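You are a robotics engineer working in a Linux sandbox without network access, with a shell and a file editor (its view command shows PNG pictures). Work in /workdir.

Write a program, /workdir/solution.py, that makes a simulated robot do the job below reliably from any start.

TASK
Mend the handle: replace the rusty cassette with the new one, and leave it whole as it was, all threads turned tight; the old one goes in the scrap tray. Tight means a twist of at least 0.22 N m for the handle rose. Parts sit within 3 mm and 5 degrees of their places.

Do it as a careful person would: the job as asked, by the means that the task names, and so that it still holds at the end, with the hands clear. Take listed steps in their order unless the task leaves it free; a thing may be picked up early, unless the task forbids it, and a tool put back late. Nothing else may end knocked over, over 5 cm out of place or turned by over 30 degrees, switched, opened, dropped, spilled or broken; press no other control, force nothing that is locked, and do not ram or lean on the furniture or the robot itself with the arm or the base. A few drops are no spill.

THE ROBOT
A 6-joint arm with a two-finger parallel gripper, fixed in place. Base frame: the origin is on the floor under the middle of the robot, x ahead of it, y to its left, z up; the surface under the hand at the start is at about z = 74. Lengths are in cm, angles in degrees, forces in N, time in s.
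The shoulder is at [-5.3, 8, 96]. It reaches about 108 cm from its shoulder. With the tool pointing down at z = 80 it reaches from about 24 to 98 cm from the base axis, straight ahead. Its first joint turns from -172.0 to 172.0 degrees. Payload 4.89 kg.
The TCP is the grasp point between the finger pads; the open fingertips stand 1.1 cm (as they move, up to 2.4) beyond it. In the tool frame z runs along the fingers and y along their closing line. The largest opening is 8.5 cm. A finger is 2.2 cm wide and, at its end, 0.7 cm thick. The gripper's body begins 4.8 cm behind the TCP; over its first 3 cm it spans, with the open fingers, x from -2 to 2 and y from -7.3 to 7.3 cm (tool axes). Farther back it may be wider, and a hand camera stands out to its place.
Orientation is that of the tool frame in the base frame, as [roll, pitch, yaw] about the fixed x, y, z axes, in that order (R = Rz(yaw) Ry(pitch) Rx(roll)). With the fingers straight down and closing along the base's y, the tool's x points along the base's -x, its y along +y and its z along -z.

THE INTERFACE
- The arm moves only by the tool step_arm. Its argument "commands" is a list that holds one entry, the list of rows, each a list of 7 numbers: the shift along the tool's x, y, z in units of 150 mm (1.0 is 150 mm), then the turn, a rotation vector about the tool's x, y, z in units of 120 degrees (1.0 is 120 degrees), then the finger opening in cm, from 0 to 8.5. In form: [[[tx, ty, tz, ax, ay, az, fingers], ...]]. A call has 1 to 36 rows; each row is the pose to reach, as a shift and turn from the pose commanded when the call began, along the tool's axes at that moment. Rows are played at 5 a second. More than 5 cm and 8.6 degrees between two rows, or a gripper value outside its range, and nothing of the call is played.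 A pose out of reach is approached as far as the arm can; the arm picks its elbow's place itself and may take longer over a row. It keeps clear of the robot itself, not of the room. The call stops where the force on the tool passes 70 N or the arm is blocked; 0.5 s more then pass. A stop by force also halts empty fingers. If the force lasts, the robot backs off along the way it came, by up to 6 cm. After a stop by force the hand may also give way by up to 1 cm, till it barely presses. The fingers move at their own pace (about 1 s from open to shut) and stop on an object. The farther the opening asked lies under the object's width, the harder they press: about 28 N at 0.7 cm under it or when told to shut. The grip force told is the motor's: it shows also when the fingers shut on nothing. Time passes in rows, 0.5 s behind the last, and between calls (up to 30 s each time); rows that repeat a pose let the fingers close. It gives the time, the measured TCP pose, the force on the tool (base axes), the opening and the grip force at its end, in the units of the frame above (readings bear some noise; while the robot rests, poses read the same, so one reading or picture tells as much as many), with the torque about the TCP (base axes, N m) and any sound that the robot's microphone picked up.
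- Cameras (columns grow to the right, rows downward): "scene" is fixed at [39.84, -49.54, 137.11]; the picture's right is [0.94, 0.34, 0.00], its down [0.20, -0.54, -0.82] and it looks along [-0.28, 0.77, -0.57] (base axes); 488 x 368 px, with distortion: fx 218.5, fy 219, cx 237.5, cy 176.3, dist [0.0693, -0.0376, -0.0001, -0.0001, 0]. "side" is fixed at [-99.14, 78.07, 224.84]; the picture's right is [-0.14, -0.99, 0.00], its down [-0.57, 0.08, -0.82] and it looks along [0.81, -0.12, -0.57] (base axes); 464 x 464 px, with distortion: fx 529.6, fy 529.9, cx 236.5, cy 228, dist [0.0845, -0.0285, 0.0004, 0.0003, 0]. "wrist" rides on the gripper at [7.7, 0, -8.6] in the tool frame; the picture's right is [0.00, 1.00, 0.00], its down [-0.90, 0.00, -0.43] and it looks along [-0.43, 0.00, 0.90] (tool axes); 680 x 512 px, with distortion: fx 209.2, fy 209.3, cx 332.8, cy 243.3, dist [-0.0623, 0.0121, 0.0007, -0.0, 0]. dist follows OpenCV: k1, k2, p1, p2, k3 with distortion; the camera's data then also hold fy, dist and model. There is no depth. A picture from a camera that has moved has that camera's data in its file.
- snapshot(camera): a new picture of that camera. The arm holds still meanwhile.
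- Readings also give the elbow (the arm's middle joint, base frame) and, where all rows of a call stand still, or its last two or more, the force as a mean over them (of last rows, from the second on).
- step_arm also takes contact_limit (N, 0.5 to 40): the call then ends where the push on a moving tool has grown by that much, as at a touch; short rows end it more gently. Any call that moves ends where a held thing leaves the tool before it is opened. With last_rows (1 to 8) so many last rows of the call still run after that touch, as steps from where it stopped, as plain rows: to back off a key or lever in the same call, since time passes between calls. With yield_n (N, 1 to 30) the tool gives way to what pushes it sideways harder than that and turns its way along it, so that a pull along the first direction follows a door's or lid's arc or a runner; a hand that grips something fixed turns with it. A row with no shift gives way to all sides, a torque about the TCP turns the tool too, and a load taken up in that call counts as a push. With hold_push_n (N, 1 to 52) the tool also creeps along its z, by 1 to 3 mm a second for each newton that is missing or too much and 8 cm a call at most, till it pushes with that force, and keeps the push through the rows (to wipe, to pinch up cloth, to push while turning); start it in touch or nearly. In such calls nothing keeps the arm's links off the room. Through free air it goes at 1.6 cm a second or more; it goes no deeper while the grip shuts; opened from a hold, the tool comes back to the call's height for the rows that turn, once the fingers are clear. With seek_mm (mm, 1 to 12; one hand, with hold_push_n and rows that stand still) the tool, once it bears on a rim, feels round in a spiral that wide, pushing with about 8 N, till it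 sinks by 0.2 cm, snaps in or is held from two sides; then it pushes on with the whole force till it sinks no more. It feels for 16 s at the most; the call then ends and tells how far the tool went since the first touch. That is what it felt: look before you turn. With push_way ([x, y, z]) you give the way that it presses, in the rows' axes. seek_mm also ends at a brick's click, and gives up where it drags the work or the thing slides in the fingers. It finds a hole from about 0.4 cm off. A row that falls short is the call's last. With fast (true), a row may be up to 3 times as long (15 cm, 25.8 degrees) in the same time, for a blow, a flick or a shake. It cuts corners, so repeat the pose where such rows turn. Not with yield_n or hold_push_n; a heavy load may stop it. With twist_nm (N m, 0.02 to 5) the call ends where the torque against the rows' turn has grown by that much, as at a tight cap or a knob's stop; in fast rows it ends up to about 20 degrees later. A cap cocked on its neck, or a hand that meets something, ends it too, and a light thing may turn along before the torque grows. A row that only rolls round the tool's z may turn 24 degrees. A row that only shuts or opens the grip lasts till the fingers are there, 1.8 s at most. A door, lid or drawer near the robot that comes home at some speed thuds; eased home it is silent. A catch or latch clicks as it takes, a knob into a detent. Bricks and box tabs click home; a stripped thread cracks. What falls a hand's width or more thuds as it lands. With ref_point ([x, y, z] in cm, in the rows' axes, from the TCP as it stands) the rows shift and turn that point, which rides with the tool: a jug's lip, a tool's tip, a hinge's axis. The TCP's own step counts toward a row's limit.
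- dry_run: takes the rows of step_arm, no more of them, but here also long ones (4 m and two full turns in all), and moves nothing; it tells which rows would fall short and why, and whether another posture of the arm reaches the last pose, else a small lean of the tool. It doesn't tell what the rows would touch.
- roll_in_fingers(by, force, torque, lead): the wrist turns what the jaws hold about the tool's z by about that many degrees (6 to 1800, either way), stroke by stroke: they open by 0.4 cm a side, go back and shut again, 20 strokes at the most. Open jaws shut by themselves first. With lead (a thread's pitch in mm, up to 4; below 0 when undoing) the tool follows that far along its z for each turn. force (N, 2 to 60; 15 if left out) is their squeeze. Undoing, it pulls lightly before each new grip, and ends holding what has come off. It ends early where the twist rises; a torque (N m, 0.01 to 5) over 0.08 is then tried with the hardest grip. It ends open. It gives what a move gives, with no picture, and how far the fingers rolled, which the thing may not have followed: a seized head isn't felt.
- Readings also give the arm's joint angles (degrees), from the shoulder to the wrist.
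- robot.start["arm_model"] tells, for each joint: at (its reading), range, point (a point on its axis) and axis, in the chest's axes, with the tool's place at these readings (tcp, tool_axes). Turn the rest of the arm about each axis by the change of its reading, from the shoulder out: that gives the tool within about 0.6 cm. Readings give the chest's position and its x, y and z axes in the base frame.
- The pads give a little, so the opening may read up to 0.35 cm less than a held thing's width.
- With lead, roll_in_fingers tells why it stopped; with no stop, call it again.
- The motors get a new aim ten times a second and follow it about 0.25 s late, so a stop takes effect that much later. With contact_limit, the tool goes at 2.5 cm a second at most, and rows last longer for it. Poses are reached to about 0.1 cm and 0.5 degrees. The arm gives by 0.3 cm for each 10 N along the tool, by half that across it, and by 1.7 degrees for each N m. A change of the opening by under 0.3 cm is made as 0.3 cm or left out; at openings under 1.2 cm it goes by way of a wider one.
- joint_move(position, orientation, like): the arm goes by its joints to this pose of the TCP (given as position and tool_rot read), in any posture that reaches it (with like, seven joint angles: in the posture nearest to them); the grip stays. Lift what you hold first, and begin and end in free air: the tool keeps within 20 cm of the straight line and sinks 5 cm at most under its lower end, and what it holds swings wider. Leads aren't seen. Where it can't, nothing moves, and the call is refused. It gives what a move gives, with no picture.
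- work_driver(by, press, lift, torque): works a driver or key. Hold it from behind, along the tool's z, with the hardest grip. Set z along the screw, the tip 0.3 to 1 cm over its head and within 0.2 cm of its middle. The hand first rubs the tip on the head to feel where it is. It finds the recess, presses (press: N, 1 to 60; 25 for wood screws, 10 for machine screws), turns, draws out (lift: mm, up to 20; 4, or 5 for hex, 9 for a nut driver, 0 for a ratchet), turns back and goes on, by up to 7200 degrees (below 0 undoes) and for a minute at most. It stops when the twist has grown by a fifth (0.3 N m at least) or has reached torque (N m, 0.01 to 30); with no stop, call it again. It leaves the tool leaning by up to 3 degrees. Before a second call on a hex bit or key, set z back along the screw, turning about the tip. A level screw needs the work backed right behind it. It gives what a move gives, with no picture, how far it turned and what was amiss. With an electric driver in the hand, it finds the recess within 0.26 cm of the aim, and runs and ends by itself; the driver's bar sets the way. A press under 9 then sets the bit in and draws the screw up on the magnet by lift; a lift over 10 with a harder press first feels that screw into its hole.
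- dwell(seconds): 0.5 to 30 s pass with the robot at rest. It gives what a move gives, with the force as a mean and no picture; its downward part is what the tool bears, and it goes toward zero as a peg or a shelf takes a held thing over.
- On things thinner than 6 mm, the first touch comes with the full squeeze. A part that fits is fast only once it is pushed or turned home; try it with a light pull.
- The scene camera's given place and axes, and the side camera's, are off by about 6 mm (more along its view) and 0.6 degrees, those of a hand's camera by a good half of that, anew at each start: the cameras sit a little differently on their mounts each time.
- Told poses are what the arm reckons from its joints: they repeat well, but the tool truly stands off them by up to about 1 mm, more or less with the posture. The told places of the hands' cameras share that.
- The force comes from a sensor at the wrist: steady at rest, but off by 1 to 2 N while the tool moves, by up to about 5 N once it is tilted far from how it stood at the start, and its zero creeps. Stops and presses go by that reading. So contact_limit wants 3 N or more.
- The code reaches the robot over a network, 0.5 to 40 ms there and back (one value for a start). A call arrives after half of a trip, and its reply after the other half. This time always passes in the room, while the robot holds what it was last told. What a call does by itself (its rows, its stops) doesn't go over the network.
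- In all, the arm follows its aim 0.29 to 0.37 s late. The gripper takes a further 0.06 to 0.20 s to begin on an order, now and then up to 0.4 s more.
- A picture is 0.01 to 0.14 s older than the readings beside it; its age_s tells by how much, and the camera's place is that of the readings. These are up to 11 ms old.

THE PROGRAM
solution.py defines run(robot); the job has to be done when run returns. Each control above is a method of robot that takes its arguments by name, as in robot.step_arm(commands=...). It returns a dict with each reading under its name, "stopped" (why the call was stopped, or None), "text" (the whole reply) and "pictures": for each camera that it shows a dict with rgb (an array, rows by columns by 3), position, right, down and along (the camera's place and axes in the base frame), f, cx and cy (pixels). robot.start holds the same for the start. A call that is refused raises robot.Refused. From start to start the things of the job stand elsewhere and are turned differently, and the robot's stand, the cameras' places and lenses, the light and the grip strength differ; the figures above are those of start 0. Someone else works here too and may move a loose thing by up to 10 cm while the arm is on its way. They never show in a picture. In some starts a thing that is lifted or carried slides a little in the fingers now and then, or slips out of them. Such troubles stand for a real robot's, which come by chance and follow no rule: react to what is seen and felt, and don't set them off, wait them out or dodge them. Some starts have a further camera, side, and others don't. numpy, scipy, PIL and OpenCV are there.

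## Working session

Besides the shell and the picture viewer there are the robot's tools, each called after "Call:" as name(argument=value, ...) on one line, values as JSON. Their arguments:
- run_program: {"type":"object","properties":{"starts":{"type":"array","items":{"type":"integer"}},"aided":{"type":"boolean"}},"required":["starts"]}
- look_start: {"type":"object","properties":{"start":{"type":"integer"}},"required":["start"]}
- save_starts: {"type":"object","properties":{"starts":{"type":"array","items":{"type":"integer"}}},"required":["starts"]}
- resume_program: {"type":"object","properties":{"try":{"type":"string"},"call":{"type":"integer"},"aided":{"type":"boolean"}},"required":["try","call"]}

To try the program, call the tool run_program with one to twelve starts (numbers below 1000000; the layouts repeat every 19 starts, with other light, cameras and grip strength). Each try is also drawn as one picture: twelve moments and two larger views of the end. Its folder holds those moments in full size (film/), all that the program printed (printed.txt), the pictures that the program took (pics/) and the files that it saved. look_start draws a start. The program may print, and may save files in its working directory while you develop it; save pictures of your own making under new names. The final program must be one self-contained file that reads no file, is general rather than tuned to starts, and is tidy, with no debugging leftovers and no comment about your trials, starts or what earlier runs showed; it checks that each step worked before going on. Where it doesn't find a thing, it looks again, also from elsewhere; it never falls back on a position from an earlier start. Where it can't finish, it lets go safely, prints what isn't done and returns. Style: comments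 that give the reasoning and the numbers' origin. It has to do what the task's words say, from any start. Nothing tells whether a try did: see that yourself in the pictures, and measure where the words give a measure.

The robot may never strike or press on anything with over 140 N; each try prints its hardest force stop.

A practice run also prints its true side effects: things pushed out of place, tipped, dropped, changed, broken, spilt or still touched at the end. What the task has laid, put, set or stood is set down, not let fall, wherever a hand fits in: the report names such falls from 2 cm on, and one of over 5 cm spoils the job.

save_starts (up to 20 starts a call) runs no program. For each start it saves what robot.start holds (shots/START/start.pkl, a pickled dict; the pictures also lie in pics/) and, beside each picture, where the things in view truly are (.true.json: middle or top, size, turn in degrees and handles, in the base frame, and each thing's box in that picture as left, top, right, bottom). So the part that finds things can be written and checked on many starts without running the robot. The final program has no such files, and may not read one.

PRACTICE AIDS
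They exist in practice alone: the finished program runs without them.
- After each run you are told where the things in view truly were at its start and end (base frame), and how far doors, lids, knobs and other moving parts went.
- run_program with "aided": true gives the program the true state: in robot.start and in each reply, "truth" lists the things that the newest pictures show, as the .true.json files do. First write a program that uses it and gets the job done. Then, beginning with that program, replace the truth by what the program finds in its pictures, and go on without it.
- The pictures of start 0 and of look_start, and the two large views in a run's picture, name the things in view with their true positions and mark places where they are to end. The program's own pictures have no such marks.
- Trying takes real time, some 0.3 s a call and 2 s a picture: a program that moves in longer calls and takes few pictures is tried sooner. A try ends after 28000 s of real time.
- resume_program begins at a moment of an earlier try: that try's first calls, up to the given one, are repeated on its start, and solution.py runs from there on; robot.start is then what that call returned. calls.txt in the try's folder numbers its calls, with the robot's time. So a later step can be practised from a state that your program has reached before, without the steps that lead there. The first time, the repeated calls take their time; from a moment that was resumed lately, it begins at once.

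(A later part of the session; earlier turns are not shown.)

View /workdir/v/x.png

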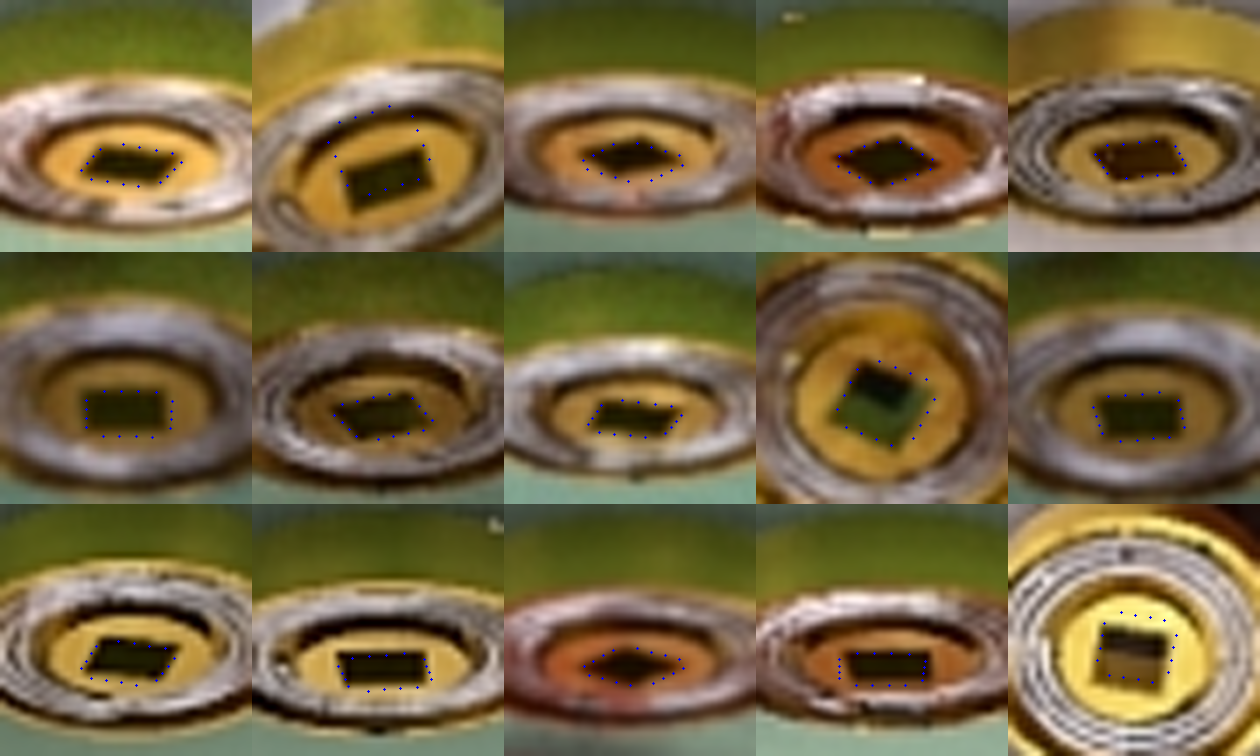

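```bash
cd /workdir && ls && wc -l src/*.py && cat build.sh && cat src/a_base.py src/b_view.py
```

```text
bench.py
build.sh
dev.py
ed.py
lib0.py
main0.py
mock.py
pics
runs
shots
solution.py
src
start0
t1.py
t10.py
t11.py
t12.py
t13.py
t14.py
t15.py
t16.py
t17.py
t18.py
t2.py
t3.py
t4.py
t5.py
t6.py
t7.py
t8.py
t9.py
v
viewlib.py
   48 src/a_base.py
   71 src/aided.py
  116 src/aided2.py
  134 src/b_view.py
   56 src/c_door.py
  176 src/d_shapes.py
  134 src/e_bench.py
  112 src/f_arm.py
  310 src/g_eye.py
  405 src/h_job.py
   65 src/motion.py
   15 src/t_lift.py
   19 src/x_env.py
   19 src/y_drops.py
   35 src/y_toss.py
   66 src/z_debug.py
 1781 total
#!/bin/sh
# build.sh [extra practice files]: concatenates the modules into solution.py
cd /workdir; cat src/[a-h]_*.py "$@" > solution.py; python -c "import solution"
from contextlib import suppress

import cv2
import numpy as np
from scipy.optimize import least_squares
from scipy.spatial.transform import Rotation

UP = np.array([0.0, 0.0, 1.0])
DOWN = np.diag([-1.0, 1.0, -1.0])       # the tool's axes with the fingers down, at heading 0
RANDOM = np.random.default_rng(0)
FAINT, LIKELY, SURE = 0.2, 0.36, 0.45   # agreement with the pictures: clutter gives up to 0.3, a part 0.4 to 0.9


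class Dropped(Exception):
    """The part is not where it was thought to be, or has left the fingers."""


class Failed(Exception):
    """The job cannot go on."""


def vec(*values):
    return np.array(values, float)


def unit(v):
    return v / np.maximum(np.linalg.norm(v, axis=-1, keepdims=True), 1e-9)


def rot(axes, degrees):
    return Rotation.from_euler(axes, degrees, degrees=True).as_matrix()


def turn(rotvec):
    return Rotation.from_rotvec(rotvec, degrees=True).as_matrix()


def wrap(angle, period=360.0):
    return (angle + period / 2) % period - period / 2


def bearing(v):
    return np.degrees(np.arctan2(v[..., 1], v[..., 0]))


def fingertip(opening):
    """How far the fingertips stand beyond the TCP; they swing on an arc (felt on the table)."""
    return np.interp(opening, [0, 2.6, 3.8, 5.25, 7.0, 8.5], [2.45, 2.41, 2.25, 2.03, 1.6, 1.1])


def round_kernel(size):
    return cv2.getStructuringElement(cv2.MORPH_ELLIPSE, (size, size))


def blur(image, sigma):
    return cv2.GaussianBlur(image, (0, 0), sigma)


def gripper_blocks(opening):
    """The gripper as blocks of eight corners (tool axes): pad, knuckle and link a side, and the body."""
    half, tip = opening / 2, fingertip(opening)

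    def block(*ends):
        return np.array([[sign * x, y, z] for x, y0, y1, z in ends for y in (y0, y1) for sign in (-1, 1)])

    finger = [block((1.1, half, half + 0.75, tip), (1.1, half, half + 1.2, tip - 3.8)),
              block((1.35, half + 0.6, half + 1.4, tip - 2.0), (1.35, half + 0.2, half + 3.3, tip - 5.0)),
              block((1.9, half + 0.2, half + 3.3, tip - 4.5), (1.9, 0.5, 7.3, -7.5))]
    body = block((2.0, -2.5, 2.5, -4.8), (3.0, -3.8, 3.8, -8.0))
    return finger + [corners * (1, -1, 1) for corners in finger] + [body]


class View:
    """A picture with its camera; `hand` is (TCP, tool axes, opening) for the wrist camera."""

    def __init__(self, picture, hand=None, mount=np.zeros(6)):
        self.picture, self.maps, self.bench = picture, {}, None
        self.rgb = blur(picture["rgb"].astype(np.float32), 0.7)
        self.remount(mount)
        self.clear = np.pad(np.ones(np.subtract(self.rgb.shape[:2], 6), np.float32), 3)
        if hand is not None:
            tcp, axes, opening = hand
            for block in gripper_blocks(opening):
                outline = cv2.convexHull(np.round(self.project(tcp + block @ axes.T)).astype(np.int32))
                cv2.fillConvexPoly(self.clear, outline, 0)
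            self.clear = cv2.erode(self.clear, np.ones((5, 5)))

    def remount(self, mount):
        """Correct the told camera pose by a shift (cm) and a turn (degrees) in its own axes."""
        axes = np.array([self.picture[k] for k in ("right", "down", "along")]).T
        self.position = self.picture["position"] + axes @ mount[:3]
        self.axes = axes @ turn(mount[3:])

    def project(self, points):
        local = (points - self.position.astype(points.dtype)) @ self.axes.astype(points.dtype)
        depth = np.maximum(local[..., 2], 1e-3)
        # The lens polynomial folds back far outside the picture, so the angle is capped.
        x, y = (np.clip(local[..., k] / depth, -2.5, 2.5) for k in (0, 1))
        pic = self.picture
        k1, k2, p1, p2, k3 = map(float, pic.get("dist", np.zeros(5)))
        r2 = x * x + y * y
        gain = 1 + r2 * (k1 + r2 * (k2 + r2 * k3))
        u = x * gain + 2 * p1 * x * y + p2 * (r2 + 2 * x * x)
        v = y * gain + 2 * p2 * x * y + p1 * (r2 + 2 * y * y)
        return np.stack([pic["f"] * u + pic["cx"], pic.get("fy", pic["f"]) * v + pic["cy"]], -1)

    def sees(self, points):
        """Which points lie in the picture and not behind the gripper."""
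        return (self.sample(self.project(points), self.clear) > 0.9) & ((points - self.position) @ self.axes[:, 2] > 1)

    def not_under_door(self, points):
        """Which points are not hidden by the door's top, once that has been measured."""
        if self.bench is None:
            return True
        middle, axes = self.bench.at(4, 0, 0), self.bench.axes
        local, eye = (points - middle.astype(np.float32)) @ axes.astype(np.float32), (self.position - middle) @ axes
        share = eye[2] / np.maximum(eye[2] - local[..., 2], 1)
        x, y = (eye[k] + share * (local[..., k] - eye[k]) for k in (0, 1))
        return (local[..., 2] > -0.8) | (np.abs(x) > 10) | (np.abs(y) > 6)

    def behind(self, points, balls, radius):
        """Which points are hidden by any of these balls."""
        rays, centres = unit(points - self.position), balls - self.position
        return ((centres ** 2).sum(-1) - (rays @ centres.T) ** 2 < radius ** 2).any(-1)

    def sample(self, pixels, image=None):
        image = self.rgb if image is None else image
        flat = pixels.reshape(-1, 2).astype(np.float32)
        count = len(flat)
        flat = np.resize(flat, (-(-count // 1000), 1000, 2))    # remap takes under 32768 a side
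        values = cv2.remap(image, flat, None, cv2.INTER_LINEAR, borderMode=cv2.BORDER_REPLICATE)
        return values.reshape(-1, *image.shape[2:])[:count].reshape(pixels.shape[:-1] + image.shape[2:])

    def colours(self, points):
        return self.sample(self.project(points))


def level_grid(centre, half, step, z):
    """Points of a level square, rows along y."""
    ticks = np.arange(-half, half + step / 2, step)
    x, y = np.meshgrid(centre[0] + ticks, centre[1] + ticks)
    return np.stack([x, y, np.full_like(x, z)], -1)


def is_green(rgb):
    return rgb[..., 1] > 1.06 * np.maximum(rgb[..., 0], 0.97 * rgb[..., 2]) + 2


def is_white(rgb):
    return (rgb.min(-1) > 0.72 * rgb.max(-1)) & (rgb.mean(-1) > 130) & ~is_green(rgb)


def door_candidates(views, centre, half, step):
    """Likely places (score, x, y, yaw modulo 180) of a white 20 x 12 cm top on a green table."""
    points = level_grid(centre, half, step, 78.4)
    white, green, seen = (np.zeros(points.shape[:2], np.float32) for _ in range(3))
    for view in views:
        # A view counts by how sharply it shows the spot.
        sight = points - view.position
        weight = view.sees(points) * view.picture["f"] * np.abs(sight[..., 2]) ** 0.5 / (sight ** 2).sum(-1) ** 0.75
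        rgb = view.colours(points)
        white += weight * is_white(rgb)
        green += weight * is_green(rgb)
        seen += weight
    white, green = white / (seen + 0.05), green / (seen + 0.05)

    def mean(image, zone):
        return cv2.filter2D(image, -1, (zone / zone.sum()).astype(np.float32))

    yaws, scores = np.arange(0, 180, 5), []
    for yaw in yaws:
        local = np.abs(level_grid((0, 0), 20, step, 0) @ rot("z", yaw))
        outside = np.maximum(local[..., 0] - 10, local[..., 1] - 6)
        contrast = mean(white, outside < 0) - mean(white, (outside > 0) & (outside < 2.5))
        scores.append(contrast * np.minimum(1, mean(green, (outside > 2) & (outside < 7)) / 0.6))
    scores = np.array(scores)
    best, found = scores.max(0), []
    while len(found) < 3:
        row, col = np.unravel_index(best.argmax(), best.shape)
        found.append((best[row, col], *points[row, col, :2], yaws[scores[:, row, col].argmax()]))
        best[np.linalg.norm(points - points[row, col], axis=-1) < 15] = -1
    return found
```

```bash
cd /workdir && cat src/c_door.py src/d_shapes.py
```

```text
def door_rim():
    """Points and tangents round the door's top, in the door's axes from its middle."""
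    corners = np.array([[-10, -6, 0], [10, -6, 0], [10, 6, 0], [-10, 6, 0]], float)
    sides = np.roll(corners, -1, 0) - corners
    shares = np.linspace(0.04, 0.96, 40)[:, None, None]
    return (corners + shares * sides).reshape(-1, 3), np.tile(unit(sides), (len(shares), 1))


def fit_door(views, door, calibrate, height_spread=1e-3):
    """Fit the middle of the door's top (x, y, z, yaw) to its edges, and if asked the camera's mount too.

    Returns door, mount and the share of the rim in view that lies on an edge.
    """
    rim, tangents = door_rim()
    # The lever hides some of the rim, whichever way it points.
    lever = np.array([[x, 0, 5.85] for x in np.arange(-8.5, 9, 0.5)] + [[x, 0, z] for x in (-4, 4) for z in range(1, 6)])
    # The last unknown is how many pixels the bright top bleeds outward.
    prior = guess = np.concatenate([door, np.zeros(7)])
    spread = vec(50, 50, height_spread, 90, 0.3, 0.3, 0.6, 0.4, 0.4, 0.4, 0.5)
    if not calibrate:
        spread[4:] = 1e-3

    def on_door(x, points):
        return x[:3] + points @ rot("z", x[3]).T

    def pixels(view, x, points):
        view.remount(x[4:10])
        return view.project(on_door(x, points))

    for reach in (14, 8, 4, 2.5, 2.5):
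        offsets, matches = np.arange(-reach, reach + 0.1, 0.5), []
        for view in views:
            at, points = pixels(view, guess, rim), on_door(guess, rim)
            seen = view.sees(points) & ~view.behind(points, on_door(guess, lever), 1.5)
            outward = unit(pixels(view, guess, rim + 0.1 * tangents) - at)[:, ::-1] * (-1, 1)
            profile = view.sample(at[:, None] + offsets[:, None] * outward[:, None]).min(-1)
            # The weakest colour falls alike toward the brown sides and toward the green table.
            fall = profile[:, :-2] - profile[:, 2:]
            weights = np.maximum(fall - 0.5 * fall.max(1)[:, None], 0) + 1e-9
            weights *= np.abs(np.arange(fall.shape[1]) - fall.argmax(1)[:, None]) <= 3
            edges = at + (weights @ offsets[1:-1] / weights.sum(1))[:, None] * outward
            matches.append((view, edges, outward, seen & (fall.max(1) > 12), seen))

        def misses(x):
            return np.concatenate([((pixels(view, x, rim) - edges) * outward).sum(1)[sharp] + x[10]
                                   for view, edges, outward, sharp, _ in matches])

        def residuals(x):
            miss = misses(x)
            return np.concatenate([miss / (1 + (7 * miss / reach) ** 2) ** 0.4, 0.5 * (x - prior) / spread])

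        guess = least_squares(residuals, guess, x_scale="jac", max_nfev=25).x
    share = (np.abs(misses(guess)) < 1).sum() / max(sum(match[4].sum() for match in matches), 80)
    return guess[:4], guess[4:10], share


def circle(radius, z, count):
    angles = (np.arange(count) + 0.5) * 2 * np.pi / count
    return np.stack([radius * np.cos(angles), radius * np.sin(angles), np.full(count, z)], -1)


def rim(radius, z, face, outer=True):
    """Edge samples (point, tangent, the two faces that meet there, bulge) of a circle about z."""
    count = int(8 + 8 * radius)
    out, up = circle(1, 0, count), np.tile(face * UP, (count, 1))
    return circle(radius, z, count), np.cross(UP, out), up, out if outer else up, np.zeros(count)


def flanks(start, end, radius, count):
    """Edge samples of a cylinder's outline: points of its axis, moved across the line of sight."""
    points = np.tile(np.linspace(start, end, count), (2, 1))
    along = np.tile(unit(np.subtract(end, start, dtype=float)), (2 * count, 1))
    return points, along, 0 * along, 0 * along, np.repeat([radius, -radius], count)


def ball(centre, radius, outward, facing):
    """Edge samples of a ball's outline in these directions, as seen from the side that `facing` names."""
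    faces = np.tile(vec(*facing), (len(outward), 1))
    return np.tile(centre, (len(outward), 1)), np.cross(faces, outward), faces, faces, np.full(len(outward), radius)


def square(half, z):
    """Edge samples of a square hole in a top face."""
    sides = np.repeat([rot("z", 90 * k) for k in range(4)], 4, 0)
    points = np.einsum("nij,nj->ni", sides, [[half, s * half, z] for s in (-0.6, -0.2, 0.2, 0.6)] * 4)
    return points, sides[:, :, 1], sides[:, :, 2], sides[:, :, 2], np.zeros(16)


def walls(half_x, half_y, z, side):
    """Edge samples of a level rectangle whose sides show from outside (side 1) or from inside (-1)."""
    out = np.repeat([rot("z", 90 * k)[:, 0] for k in range(4)], 6, 0)
    along = np.cross(UP, out)
    points = (out + np.tile(np.linspace(-0.75, 0.75, 6), 4)[:, None] * along) * (half_x, half_y, 0) + z * UP
    return points, along, side * out, side * out, np.zeros(24)


def patch(points, face, sign=1.0):
    """Colour samples (point, face, whether the part's colour is due there)."""
    return points, np.tile(face * UP, (len(points), 1)), np.full(len(points), sign)


def brass(r, g, b):
    return (b < 0.56 * g) & (g > 0.55 * r) & (r > 0.9 * g)


def rust(r, g, b):
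    return (g < 0.88 * r) & (g > 0.42 * r) & (b > 0.62 * g) & (g < 0.45)


def black(r, g, b):
    return (np.abs(r - g) < 0.03 + 0.1 * g) & (np.abs(b - g) < 0.03 + 0.15 * g) & (g < 0.5)


def red(r, g, b):
    return (r > 1.9 * g) & (r > 1.9 * b) & (r > 0.2)


def chrome(r, g, b):
    return (g < 1.1 * r) & (b > 0.72 * r) & (g > 0.25)


class Shape:
    """A part in its own axes (z up as it sits on the spindle): its edges, colours and hull."""

    def __init__(self, colour, edges, patches, rings, disc=True):
        self.colour, self.rings, self.hull, self.disc = colour, rings, np.concatenate(rings), disc
        self.edges = [np.concatenate(column).astype(np.float32) for column in zip(*edges)]
        self.patches = [np.concatenate(column).astype(np.float32) for column in zip(*patches)]


# Sizes in cm, measured in rectified hand-camera pictures and by gripping. A round part's origin
# is its middle; the lever's lies in the bar, 5 cm from the neck; the tray's is under its middle.
DISC_RIMS = [rim(1.9, 0.4, 1), rim(1.9, -0.4, -1)]
DISC_HULL = [circle(radius, z, 16) for radius in (1.9, 1.0) for z in (-0.4, 0.4)]
CASSETTE = Shape(brass, DISC_RIMS + [rim(0.87, 0.4, 1, False)],
                 [patch(circle(1.7, 0.4, 8), 1), patch(circle(0.7, 0.4, 4), 1), patch(circle(1.2, 0.4, 6), 1, -1),
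                  patch(circle(1.7, -0.4, 6), -1), patch(circle(1.2, -0.4, 12), -1)], DISC_HULL)
SQUARE_HOLE = Shape(brass, [square(0.43, 0.4)], [patch(circle(0.7, 0.4, 4), 1)], DISC_HULL)
RUSTY = Shape(rust, DISC_RIMS, [patch(circle(radius, 0.4 * face, 8), face) for radius in (0.8, 1.6) for face in (1, -1)],
              DISC_HULL)
BUSH = Shape(black, [rim(1.83, -0.4, 1), rim(1.83, -0.6, -1), rim(0.88, 0.6, 1, False), rim(0.62, -0.6, -1, False)],
             [patch(circle(1.5, -0.5, 12), 0), patch(circle(0.75, 0.4, 4), 0)],
             [circle(1.85, -0.6, 16), circle(1.85, -0.4, 16), circle(0.9, -0.4, 12), circle(0.9, 0.6, 12)])
ROSE = Shape(chrome, [rim(2.47, 0.8, 1), rim(2.6, -0.8, -1), rim(0.97, 0.8, 1, False), rim(0.97, 0.6, -1, False),
                      rim(2.25, -0.8, -1, False), flanks((0, 0, -0.5), (0, 0, 0.4), 2.6, 2)],
             [patch(circle(1.5, 0.7, 6), 0), patch(circle(2.1, 0.7, 10), 0)],
             [circle(2.6, -0.8, 24), circle(2.5, 0.8, 24), circle(1.4, 0.8, 12)])
ELBOW, ALONG_BAR = vec(-5, 0, 0), rot("y", 90)
NECK_END = rim(0.95, -3.45, -1)
LEVER = Shape(chrome, [flanks((-4.4, 0, 0), (7.2, 0, 0), 0.95, 16), flanks((-5, 0, -0.3), (-5, 0, -3.3), 0.95, 6),
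                       (NECK_END[0] + ELBOW,) + NECK_END[1:], ball(ELBOW, 0.95, circle(1, 0, 16)[5:11], (0, 0, 1)),
                       *(ball(ELBOW, 0.95, circle(1, 0, 16)[4:8, (0, 2, 1)], (0, side, 0)) for side in (1, -1)),
                       [column @ ALONG_BAR.T if column.ndim == 2 else column for column in rim(0.9, 7.4, 1)]],
              [patch(np.linspace((-5, 0, 0), (7, 0, 0), 13), 0), patch(np.linspace((-5, 0, -1), (-5, 0, -3), 3), 0)],
              [circle(0.95, z, 8) + ELBOW for z in (-3.45, -2.3, -1.2, 0)]
              + [circle(0.95, x, 10) @ ALONG_BAR.T for x in np.linspace(-5, 7.4, 11)], disc=False)
TRAY_RIM = np.array([[-6.5, -5, 3], [6.5, -5, 3], [6.5, 5, 3], [-6.5, 5, 3]])
TRAY = Shape(red, [walls(6.15, 4.65, 0, 1), walls(6.35, 4.85, 3, -1)],     # its walls flare
             [patch(walls(5.8, 4.3, 3, 0)[0], 0)]
             + [(*walls(*outside)[:3:2], np.full(24, -1.0)) for outside in ((6.8, 5.3, 0, 1), (7, 5.5, 3, -1))],
             [TRAY_RIM * (0.95, 0.93, 0), TRAY_RIM], disc=False)


def evidence(view, colour, white, sigma):
    """Per pixel: edge strength by doubled direction (two channels), colour match, and clear sight."""
    if (colour, sigma) not in view.maps:
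        def gradients(image):
            gx, gy = (cv2.Sobel(image, -1, *order, scale=1 / 8) for order in ((1, 0), (0, 1)))
            return (gx * gx).sum(-1), (gy * gy).sum(-1), (gx * gy).sum(-1)

        # Logarithms let dark edges count. Shadows are soft, so what survives a blur is taken off.
        image = np.log(view.rgb + 30)
        xx, yy, xy = gradients(image)
        sharp = np.sqrt(xx + yy) - np.sqrt(sum(gradients(blur(image, 2.5))[:2]))
        sharp = np.maximum(sharp - np.median(np.abs(sharp)), 0)
        sharp = sharp / (sharp + 0.03) / (xx + yy + 1e-9) * np.hypot(1, sigma)
        match = colour(*np.moveaxis(view.rgb / white, -1, 0)) * 2.0 - 1
        layers = np.stack([sharp * (xx - yy), sharp * 2 * xy, match, np.ones_like(match)], -1)
        view.maps = {(colour, sigma): blur((layers * view.clear[..., None]).astype(np.float32), sigma)}
    return view.maps[colour, sigma]


def agreement(shape, views, white, centres, axes, sigma, stride=1):
    """How well each pose explains the pictures: about 0 for chance, 0.5 to 0.8 for the part itself."""
    points, tangents, face, wall, bulge = (column[::stride] for column in shape.edges)
    spots, spot_faces, due = (column[::stride] for column in shape.patches)
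    centres, back = centres.astype(np.float32), axes.astype(np.float32).transpose(0, 2, 1)
    sums = np.zeros((4, len(centres)))
    for view in views:
        maps = evidence(view, shape.colour, white, sigma)
        eye = ((view.position - centres)[:, None] @ axes).astype(np.float32)    # in the part's axes
        sight = eye - points
        shown = np.maximum((sight * face).sum(-1), (sight * wall).sum(-1)) >= 0
        at = centres[:, None] + (points + bulge[:, None] * unit(np.cross(tangents, sight))) @ back
        shown &= view.not_under_door(at)
        pixels = view.project(at)
        dx, dy = np.moveaxis(unit(view.project(at + 0.2 * tangents @ back) - pixels), -1, 0)
        values = view.sample(pixels, maps)
        across = values[..., 0] * (dy * dy - dx * dx) - values[..., 1] * 2 * dx * dy
        # Seen edge-on, a disc would match any straight line, so such a view counts for little.
        weight = np.minimum(np.abs(unit(eye)[:, 0, 2]) / 0.6, 1) ** 2 if shape.disc else 1
        sums[:2] += weight * (shown * across).sum(1), weight * (shown * values[..., 3]).sum(1)
        at = centres[:, None] + spots @ back
        shown = (((eye - spots) * spot_faces).sum(-1) >= 0) & view.not_under_door(at)
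        values = view.sample(view.project(at), maps)
        sums[2:] += (shown * due * values[..., 2]).sum(1), (shown * values[..., 3]).sum(1)
    # The added counts keep a pose that is hardly in sight from scoring.
    return sums[0] / (sums[1] + 0.15 * len(points)) + 0.3 * (sums[2] / (sums[3] + 0.1 * len(spots)) - 1) + 0.1


def climb(score, centres, axes, stages, shifts, turns):
    """Improve many poses side by side by random steps, dropping the worst from stage to stage.

    A stage is (blur in pixels, step in cm, poses kept, rounds). `shifts` scales the step along the
    base's axes, and `turns` gives degrees per cm of step about the part's own.
    """
    brood = 30
    for sigma, step, kept, rounds in stages:
        best = np.argsort(-score(centres, axes, sigma))[:kept]
        centres, axes = centres[best], axes[best]
        for _ in range(rounds):
            size = step * RANDOM.random((len(centres) * brood, 1))
            size[::brood] = 0
            moved = np.repeat(centres, brood, 0) + size * shifts * RANDOM.normal(size=(len(size), 3))
            turned = np.repeat(axes, brood, 0) @ turn(size * turns * RANDOM.normal(size=(len(size), 3)))
            scores = score(moved, turned, sigma).reshape(-1, brood)
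            best = scores.argmax(1) + brood * np.arange(len(centres))
            centres, axes = moved[best], turned[best]
    best = scores.max(1).argmax()
    return centres[best], axes[best], scores.max()
```

```bash
cd /workdir && cat src/e_bench.py src/f_arm.py
```

```text
def tool_axes(heading, pitch=0.0, roll=0.0):
    """Heading runs from the camera to the fingers; a positive pitch raises the camera."""
    return rot("z", heading) @ DOWN @ rot("y", pitch) @ rot("x", roll)


def tilt(axes):
    return np.degrees(np.arccos(np.clip(axes[..., 2, 2], -1, 1)))


def hand_points(opening):
    """Points that fill the gripper and its camera (tool axes), closely enough to catch the spindle."""
    # The camera and its collar, as felt by leaning the hand onto the table.
    camera = np.array([[x, y, z] for z, far in ((-8.1, 8.8), (-11, 10)) for y in (-3, 3) for x in (-5.3, far)])
    shares = np.stack(np.meshgrid(*(np.linspace(0, 1, n) for n in (4, 3, 4))), -1).reshape(-1, 1, 3)
    corners = np.array([[k >> 2, k >> 1 & 1, k & 1] for k in range(8)])
    weights = np.where(corners, shares, 1 - shares).prod(-1)
    return np.concatenate([weights @ block for block in gripper_blocks(opening) + [camera]])


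def placed(points, centres, axes):
    """Points of a body at one pose or at many."""
    return centres[..., None, :] + points @ np.swapaxes(axes, -1, -2)


class Part:
    """A loose thing and where it is believed to be."""

    def __init__(self, name, shape, width=0.0, grip=(0, 0, 0), spare=0.0, seat=0.0, top=0.0, park=(0, 0)):
        self.name, self.shape = name, shape
        self.width, self.grip, self.spare = width, vec(*grip), spare    # grip: the TCP in the part's axes
        self.seat, self.top, self.park = seat, top, park
        self.play = 2.3 if shape is LEVER else 1.3      # how much wider than the part the fingers come down
        self.centre = self.axes = None
        self.state = "lost"     # or "mounted" (known to sit on the spindle), "loose", "held"
        self.missed = []        # tool axes of the grasps that have failed since the last good one

    def lies(self, centre, axes):
        self.centre, self.axes, self.state = centre, axes, "loose"


class Bench:
    """The work place as a map of heights, for settling guessed poses and keeping the hand clear."""

    HALF, STEP, COARSE = 54, 0.15, 0.6

    def __init__(self, door, robot_base):
        self.origin, self.yaw = door[:3], door[3]
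        self.table = self.origin[2] - 4.4
        self.axes = rot("z", self.yaw)
        self.axes[:, 1] *= np.sign((self.origin - robot_base) @ self.axes[:, 1])
        self.front = bearing(self.axes[:, 1])       # the heading with the camera on the robot's side
        self.parts, self.tray = [], Part("scrap tray", TRAY)
        self.cells = level_grid(self.origin, self.HALF, self.COARSE, self.table)
        self.seen, self.bare = (np.zeros(self.cells.shape[:2], bool) for _ in range(2))

    def at(self, x, y, z):
        """From the spindle's foot: x along the lever, y away from the robot, z up."""
        return self.origin + self.axes @ vec(x, y, z)

    def box(self, x0, x1, y0, y1, top):
        return np.array([self.at(x, y, top) for x in (x0, x1) for y in (y0, y1)])

    def note(self, view):
        """Learn from a view where the table is bare, and blank the clutter and the door's edges in it."""
        view.bench, seen, rgb = self, view.sees(self.cells), view.colours(self.cells)
        self.seen |= seen
        self.bare |= seen & is_green(rgb)
        # What covers the table over a width of 9 cm, and is neither door nor red tray, is no part either.
        known = is_green(rgb) | (rgb[..., 0] > 1.9 * rgb[..., 1])
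        wide = cv2.morphologyEx(np.uint8(~(seen & known) & view.not_under_door(self.cells)), cv2.MORPH_OPEN, round_kernel(15))
        kept = cv2.dilate(np.uint8(seen), round_kernel(5)) > cv2.dilate(wide * seen, round_kernel(5))
        outlines = [np.int32(view.project(self.cells[line[:, 0, 1], line[:, 0, 0]]))
                    for line in cv2.findContours(np.uint8(kept), cv2.RETR_LIST, cv2.CHAIN_APPROX_NONE)[0]]
        view.clear *= cv2.fillPoly(np.zeros_like(view.clear), outlines, 1)
        corners = self.box(-6, 14, -6, 6, 0)[[0, 1, 3, 2]]
        for start, end in zip(corners, np.roll(corners, 1, 0)):
            facing = (view.position - start)[:2] @ ((start + end) / 2 - self.at(4, 0, 0))[:2] > 0
            for sink in (0, 4.4)[:1 + facing]:
                line = view.project(np.linspace(start, end, 20) - sink * UP)
                cv2.polylines(view.clear, [np.int32(np.round(line))], False, 0, 3)

    def pixels(self, points, step):
        return (points[..., :2] - self.origin[:2] + self.HALF) / step

    def lookup(self, chart, points):
        last = len(chart) - 1
        cell = np.clip(self.pixels(points, 2 * self.HALF / last) + 0.5, 0, last).astype(np.int32)
        return chart[cell[..., 1], cell[..., 0]]

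    def strangers(self):
        """Heights of whatever else covers the table, and of what lies beyond its edge."""
        covered = (self.seen & ~self.bare).astype(np.uint8)
        known = [self.box(-10, 18, -10, 10, 0)]
        if self.tray.centre is not None:
            known.append(placed(TRAY_RIM * 1.6, self.tray.centre, self.tray.axes))
        for corners in known:
            cv2.fillConvexPoly(covered, cv2.convexHull(np.int32(self.pixels(corners, self.COARSE))), 0)
        covered = cv2.morphologyEx(covered, cv2.MORPH_OPEN, round_kernel(9))
        # Their height is unknown; the tallest is the leaflet, which leans back and stands 27 cm.
        return np.minimum(2 * self.COARSE * cv2.distanceTransform(covered, cv2.DIST_L2, 3), 27)

    def ground(self, without=None, margin=0.0, supports=False):
        """A function that gives the height of what stands at or within `margin` of given points.

        With `supports`, only what a part may lie on counts: neither the spindle nor strangers.
        """
        solids = [self.box(-6, 14, -6, 6, 0), self.box(-7.2, -6, -0.8, 0.8, -1.3), self.origin + circle(2.2, 0.4, 24)]
        for x in (-3, 11):      # the brackets
            solids += [self.box(x - 1, x + 1, -8.2, 8.2, -4.2), self.box(x - 1, x + 1, -6.2, 6.2, -2)]
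        if not supports:
            solids.append(self.box(-0.4, 0.4, -0.4, 0.4, 4.5))
        if self.tray.centre is not None and without is not self.tray:
            outer, inner, floor = (placed(TRAY_RIM * scale, self.tray.centre, self.tray.axes)
                                   for scale in ((1, 1, 1), (0.94, 0.92, 1), (1, 1, 0.13)))
            solids += [floor] + [np.array([outer[k - 1], outer[k], inner[k - 1], inner[k]]) for k in range(4)]
        for part in self.parts:
            if part is not without and part.state in ("mounted", "loose"):
                rings = [placed(ring, part.centre, part.axes) for ring in part.shape.rings]
                solids += [np.concatenate(pair) for pair in zip(rings, rings[1:])]
        size = int(2 * self.HALF / self.STEP) + 1
        heights = cv2.resize(self.strangers(), (size, size)) * (not supports) + np.float32(self.table)
        for solid in sorted(solids, key=lambda points: points[:, 2].max()):
            outline = cv2.convexHull(np.round(self.pixels(solid, self.STEP)).astype(np.int32))
            cv2.fillConvexPoly(heights, outline, float(solid[:, 2].max()))
        reach = 2 * int(round(margin / self.STEP)) + 1
        heights = cv2.dilate(heights, round_kernel(reach))
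        return lambda points: self.lookup(heights, points)


def gap(points, ground):
    """The least height of a set of points over the ground."""
    return (points[..., 2] - ground(points)).min(-1)


class Arm:
    """Moves in base coordinates. Rows count from the commanded pose, so that pose is kept track of."""

    def __init__(self, robot):
        self.robot, self.reading = robot, robot.start
        self.base = vec(*robot.start["chest position"]) + robot.start["arm_model"]["point"][0]
        self.opening, self.held_width, self.heard = 8.5, None, ""
        self.resync()

    @property
    def measured(self):
        return vec(*self.reading["position"]), rot("xyz", self.reading["tool_rot"])

    def resync(self):
        self.tcp, self.axes = self.measured

    def outward(self, tcp):
        """The heading in the middle of the last joint's range; the wrist stands 13.3 cm off the arm's plane."""
        way = tcp - self.base
        return bearing(way) - np.degrees(np.arcsin(13.3 / np.maximum(np.hypot(way[..., 0], way[..., 1]), 14)))

    def wrist(self, tcp, axes):
        """The places of the last two wrist joints (link lengths from the arm's model)."""
        outer = tcp - 24.2 * axes[..., 2]
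        angle = np.radians(self.outward(outer))
        left = np.stack([-np.sin(angle), np.cos(angle), 0 * angle], -1)
        return outer, outer - 10 * unit(np.cross(axes[..., 2], left)) - 13.3 * left

    def housings(self, tcp, axes):
        """Points on the undersides of those two joints."""
        outer, inner = self.wrist(tcp, axes)
        return np.concatenate([outer[..., None, :] + circle(5, -5, 8), inner[..., None, :] + circle(5, -7, 8)], -2)

    def reaches(self, tcp, axes):
        """Upper arm and forearm span 81.7 cm; a little is kept back from the stretched posture."""
        return np.linalg.norm(self.wrist(tcp, axes)[1] - self.base, axis=-1) < 81.2

    def angles(self, tcp, axes):
        """Heading, pitch and roll, with the heading unwrapped so that no move crosses the wrist's stop."""
        heading, pitch, roll = Rotation.from_matrix(axes @ DOWN).as_euler("ZYX", degrees=True).T
        middle = self.outward(tcp - 24.2 * axes[..., 2])
        return np.stack([middle + wrap(heading - middle), pitch, -roll], -1)

    def path(self, tcp, axes, step, swing=8.0):
        start, end = self.angles(self.tcp, self.axes), self.angles(tcp, axes)
        count = int(np.ceil(max(np.linalg.norm(tcp - self.tcp) / step, np.abs(end - start).sum() / swing, 0.5)))
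        shares = np.arange(1, count + 1) / count
        return [(self.tcp + share * (tcp - self.tcp), tool_axes(*(start + share * (end - start)))) for share in shares]

    def play(self, poses, **limits):
        """One call through the poses; True if it was stopped."""
        rows = [[*self.axes.T @ (tcp - self.tcp) / 15,
                 *Rotation.from_matrix(self.axes.T @ axes).as_rotvec(degrees=True) / 120, self.opening]
                for tcp, axes in poses]
        self.reading = self.robot.step_arm(commands=[np.array(rows).tolist()], **limits)
        why, text = self.reading["stopped"] or "", self.reading["text"]
        self.heard += " ".join(line for line in text.splitlines() if line.startswith("heard"))
        if "row's line" in why:
            # After a touch the command stays on the line that was being followed.
            way = unit(poses[-1][0] - self.tcp)
            self.tcp = self.tcp + way * ((self.measured[0] - self.tcp) @ way)
        elif why or "out of reach" in text:
            self.resync()
        else:
            self.tcp, self.axes = poses[-1]
        if self.held_width and ("left the tool" in why or self.reading["gripper_width"] < self.held_width - 0.45):
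            self.held_width = None
            raise Dropped
        return bool(why)

    def follow(self, poses, rest=0, **limits):
        """Go through the poses, one a row, then stand for `rest` rows; True if stopped."""
        last = self.tcp
        for k, (place, turned) in enumerate(poses):
            for _ in range(200):    # what is out of reach is drawn in toward the robot
                if self.reaches(place, turned):
                    break
                place = place - 0.2 * unit((place - self.base) * (1, 1, 0))
            last = last + unit(place - last) * min(np.linalg.norm(place - last), 4.8)       # a row's limit is 5 cm
            poses[k] = last, turned
        poses += poses[-1:] * rest
        # A rotation vector must stay under half a turn within one call.
        turning = np.abs(self.angles(*poses[-1]) - self.angles(self.tcp, self.axes)).sum()
        size = 36 if turning < 170 else min(int(160 * (len(poses) - rest) / turning), 36)
        return any(self.play(poses[k:k + size], **limits) for k in range(0, len(poses), size))

    def move(self, tcp=None, axes=None, step=3.0, swing=8.0, **options):
        """Go straight, `step` cm and `swing` degrees a row; True if stopped."""
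        tcp, axes = self.tcp if tcp is None else tcp, self.axes if axes is None else axes
        return self.follow(self.path(tcp, axes, step, swing), **options)

    def to_height(self, z, **options):
        return self.move(vec(*self.tcp[:2], z), **options)

    def settle(self):
        """In free air the measured pose tells what is commanded; this keeps rounding from adding up."""
        tcp, axes = self.measured
        self.tcp = self.tcp + 0.3 * (tcp - self.tcp)
        self.axes = self.axes @ turn(0.3 * Rotation.from_matrix(self.axes.T @ axes).as_rotvec(degrees=True))

    def grip(self, width):
        """Close with the full squeeze; True if something of that width is held."""
        self.opening = max(width - 1.3, 0)
        self.move(rest=2)
        self.held_width = width if abs(self.reading["gripper_width"] - width) < 0.35 else None
        return self.held_width is not None

    def open(self, opening):
        self.opening, self.held_width = opening, None
        self.move(rest=1)
```

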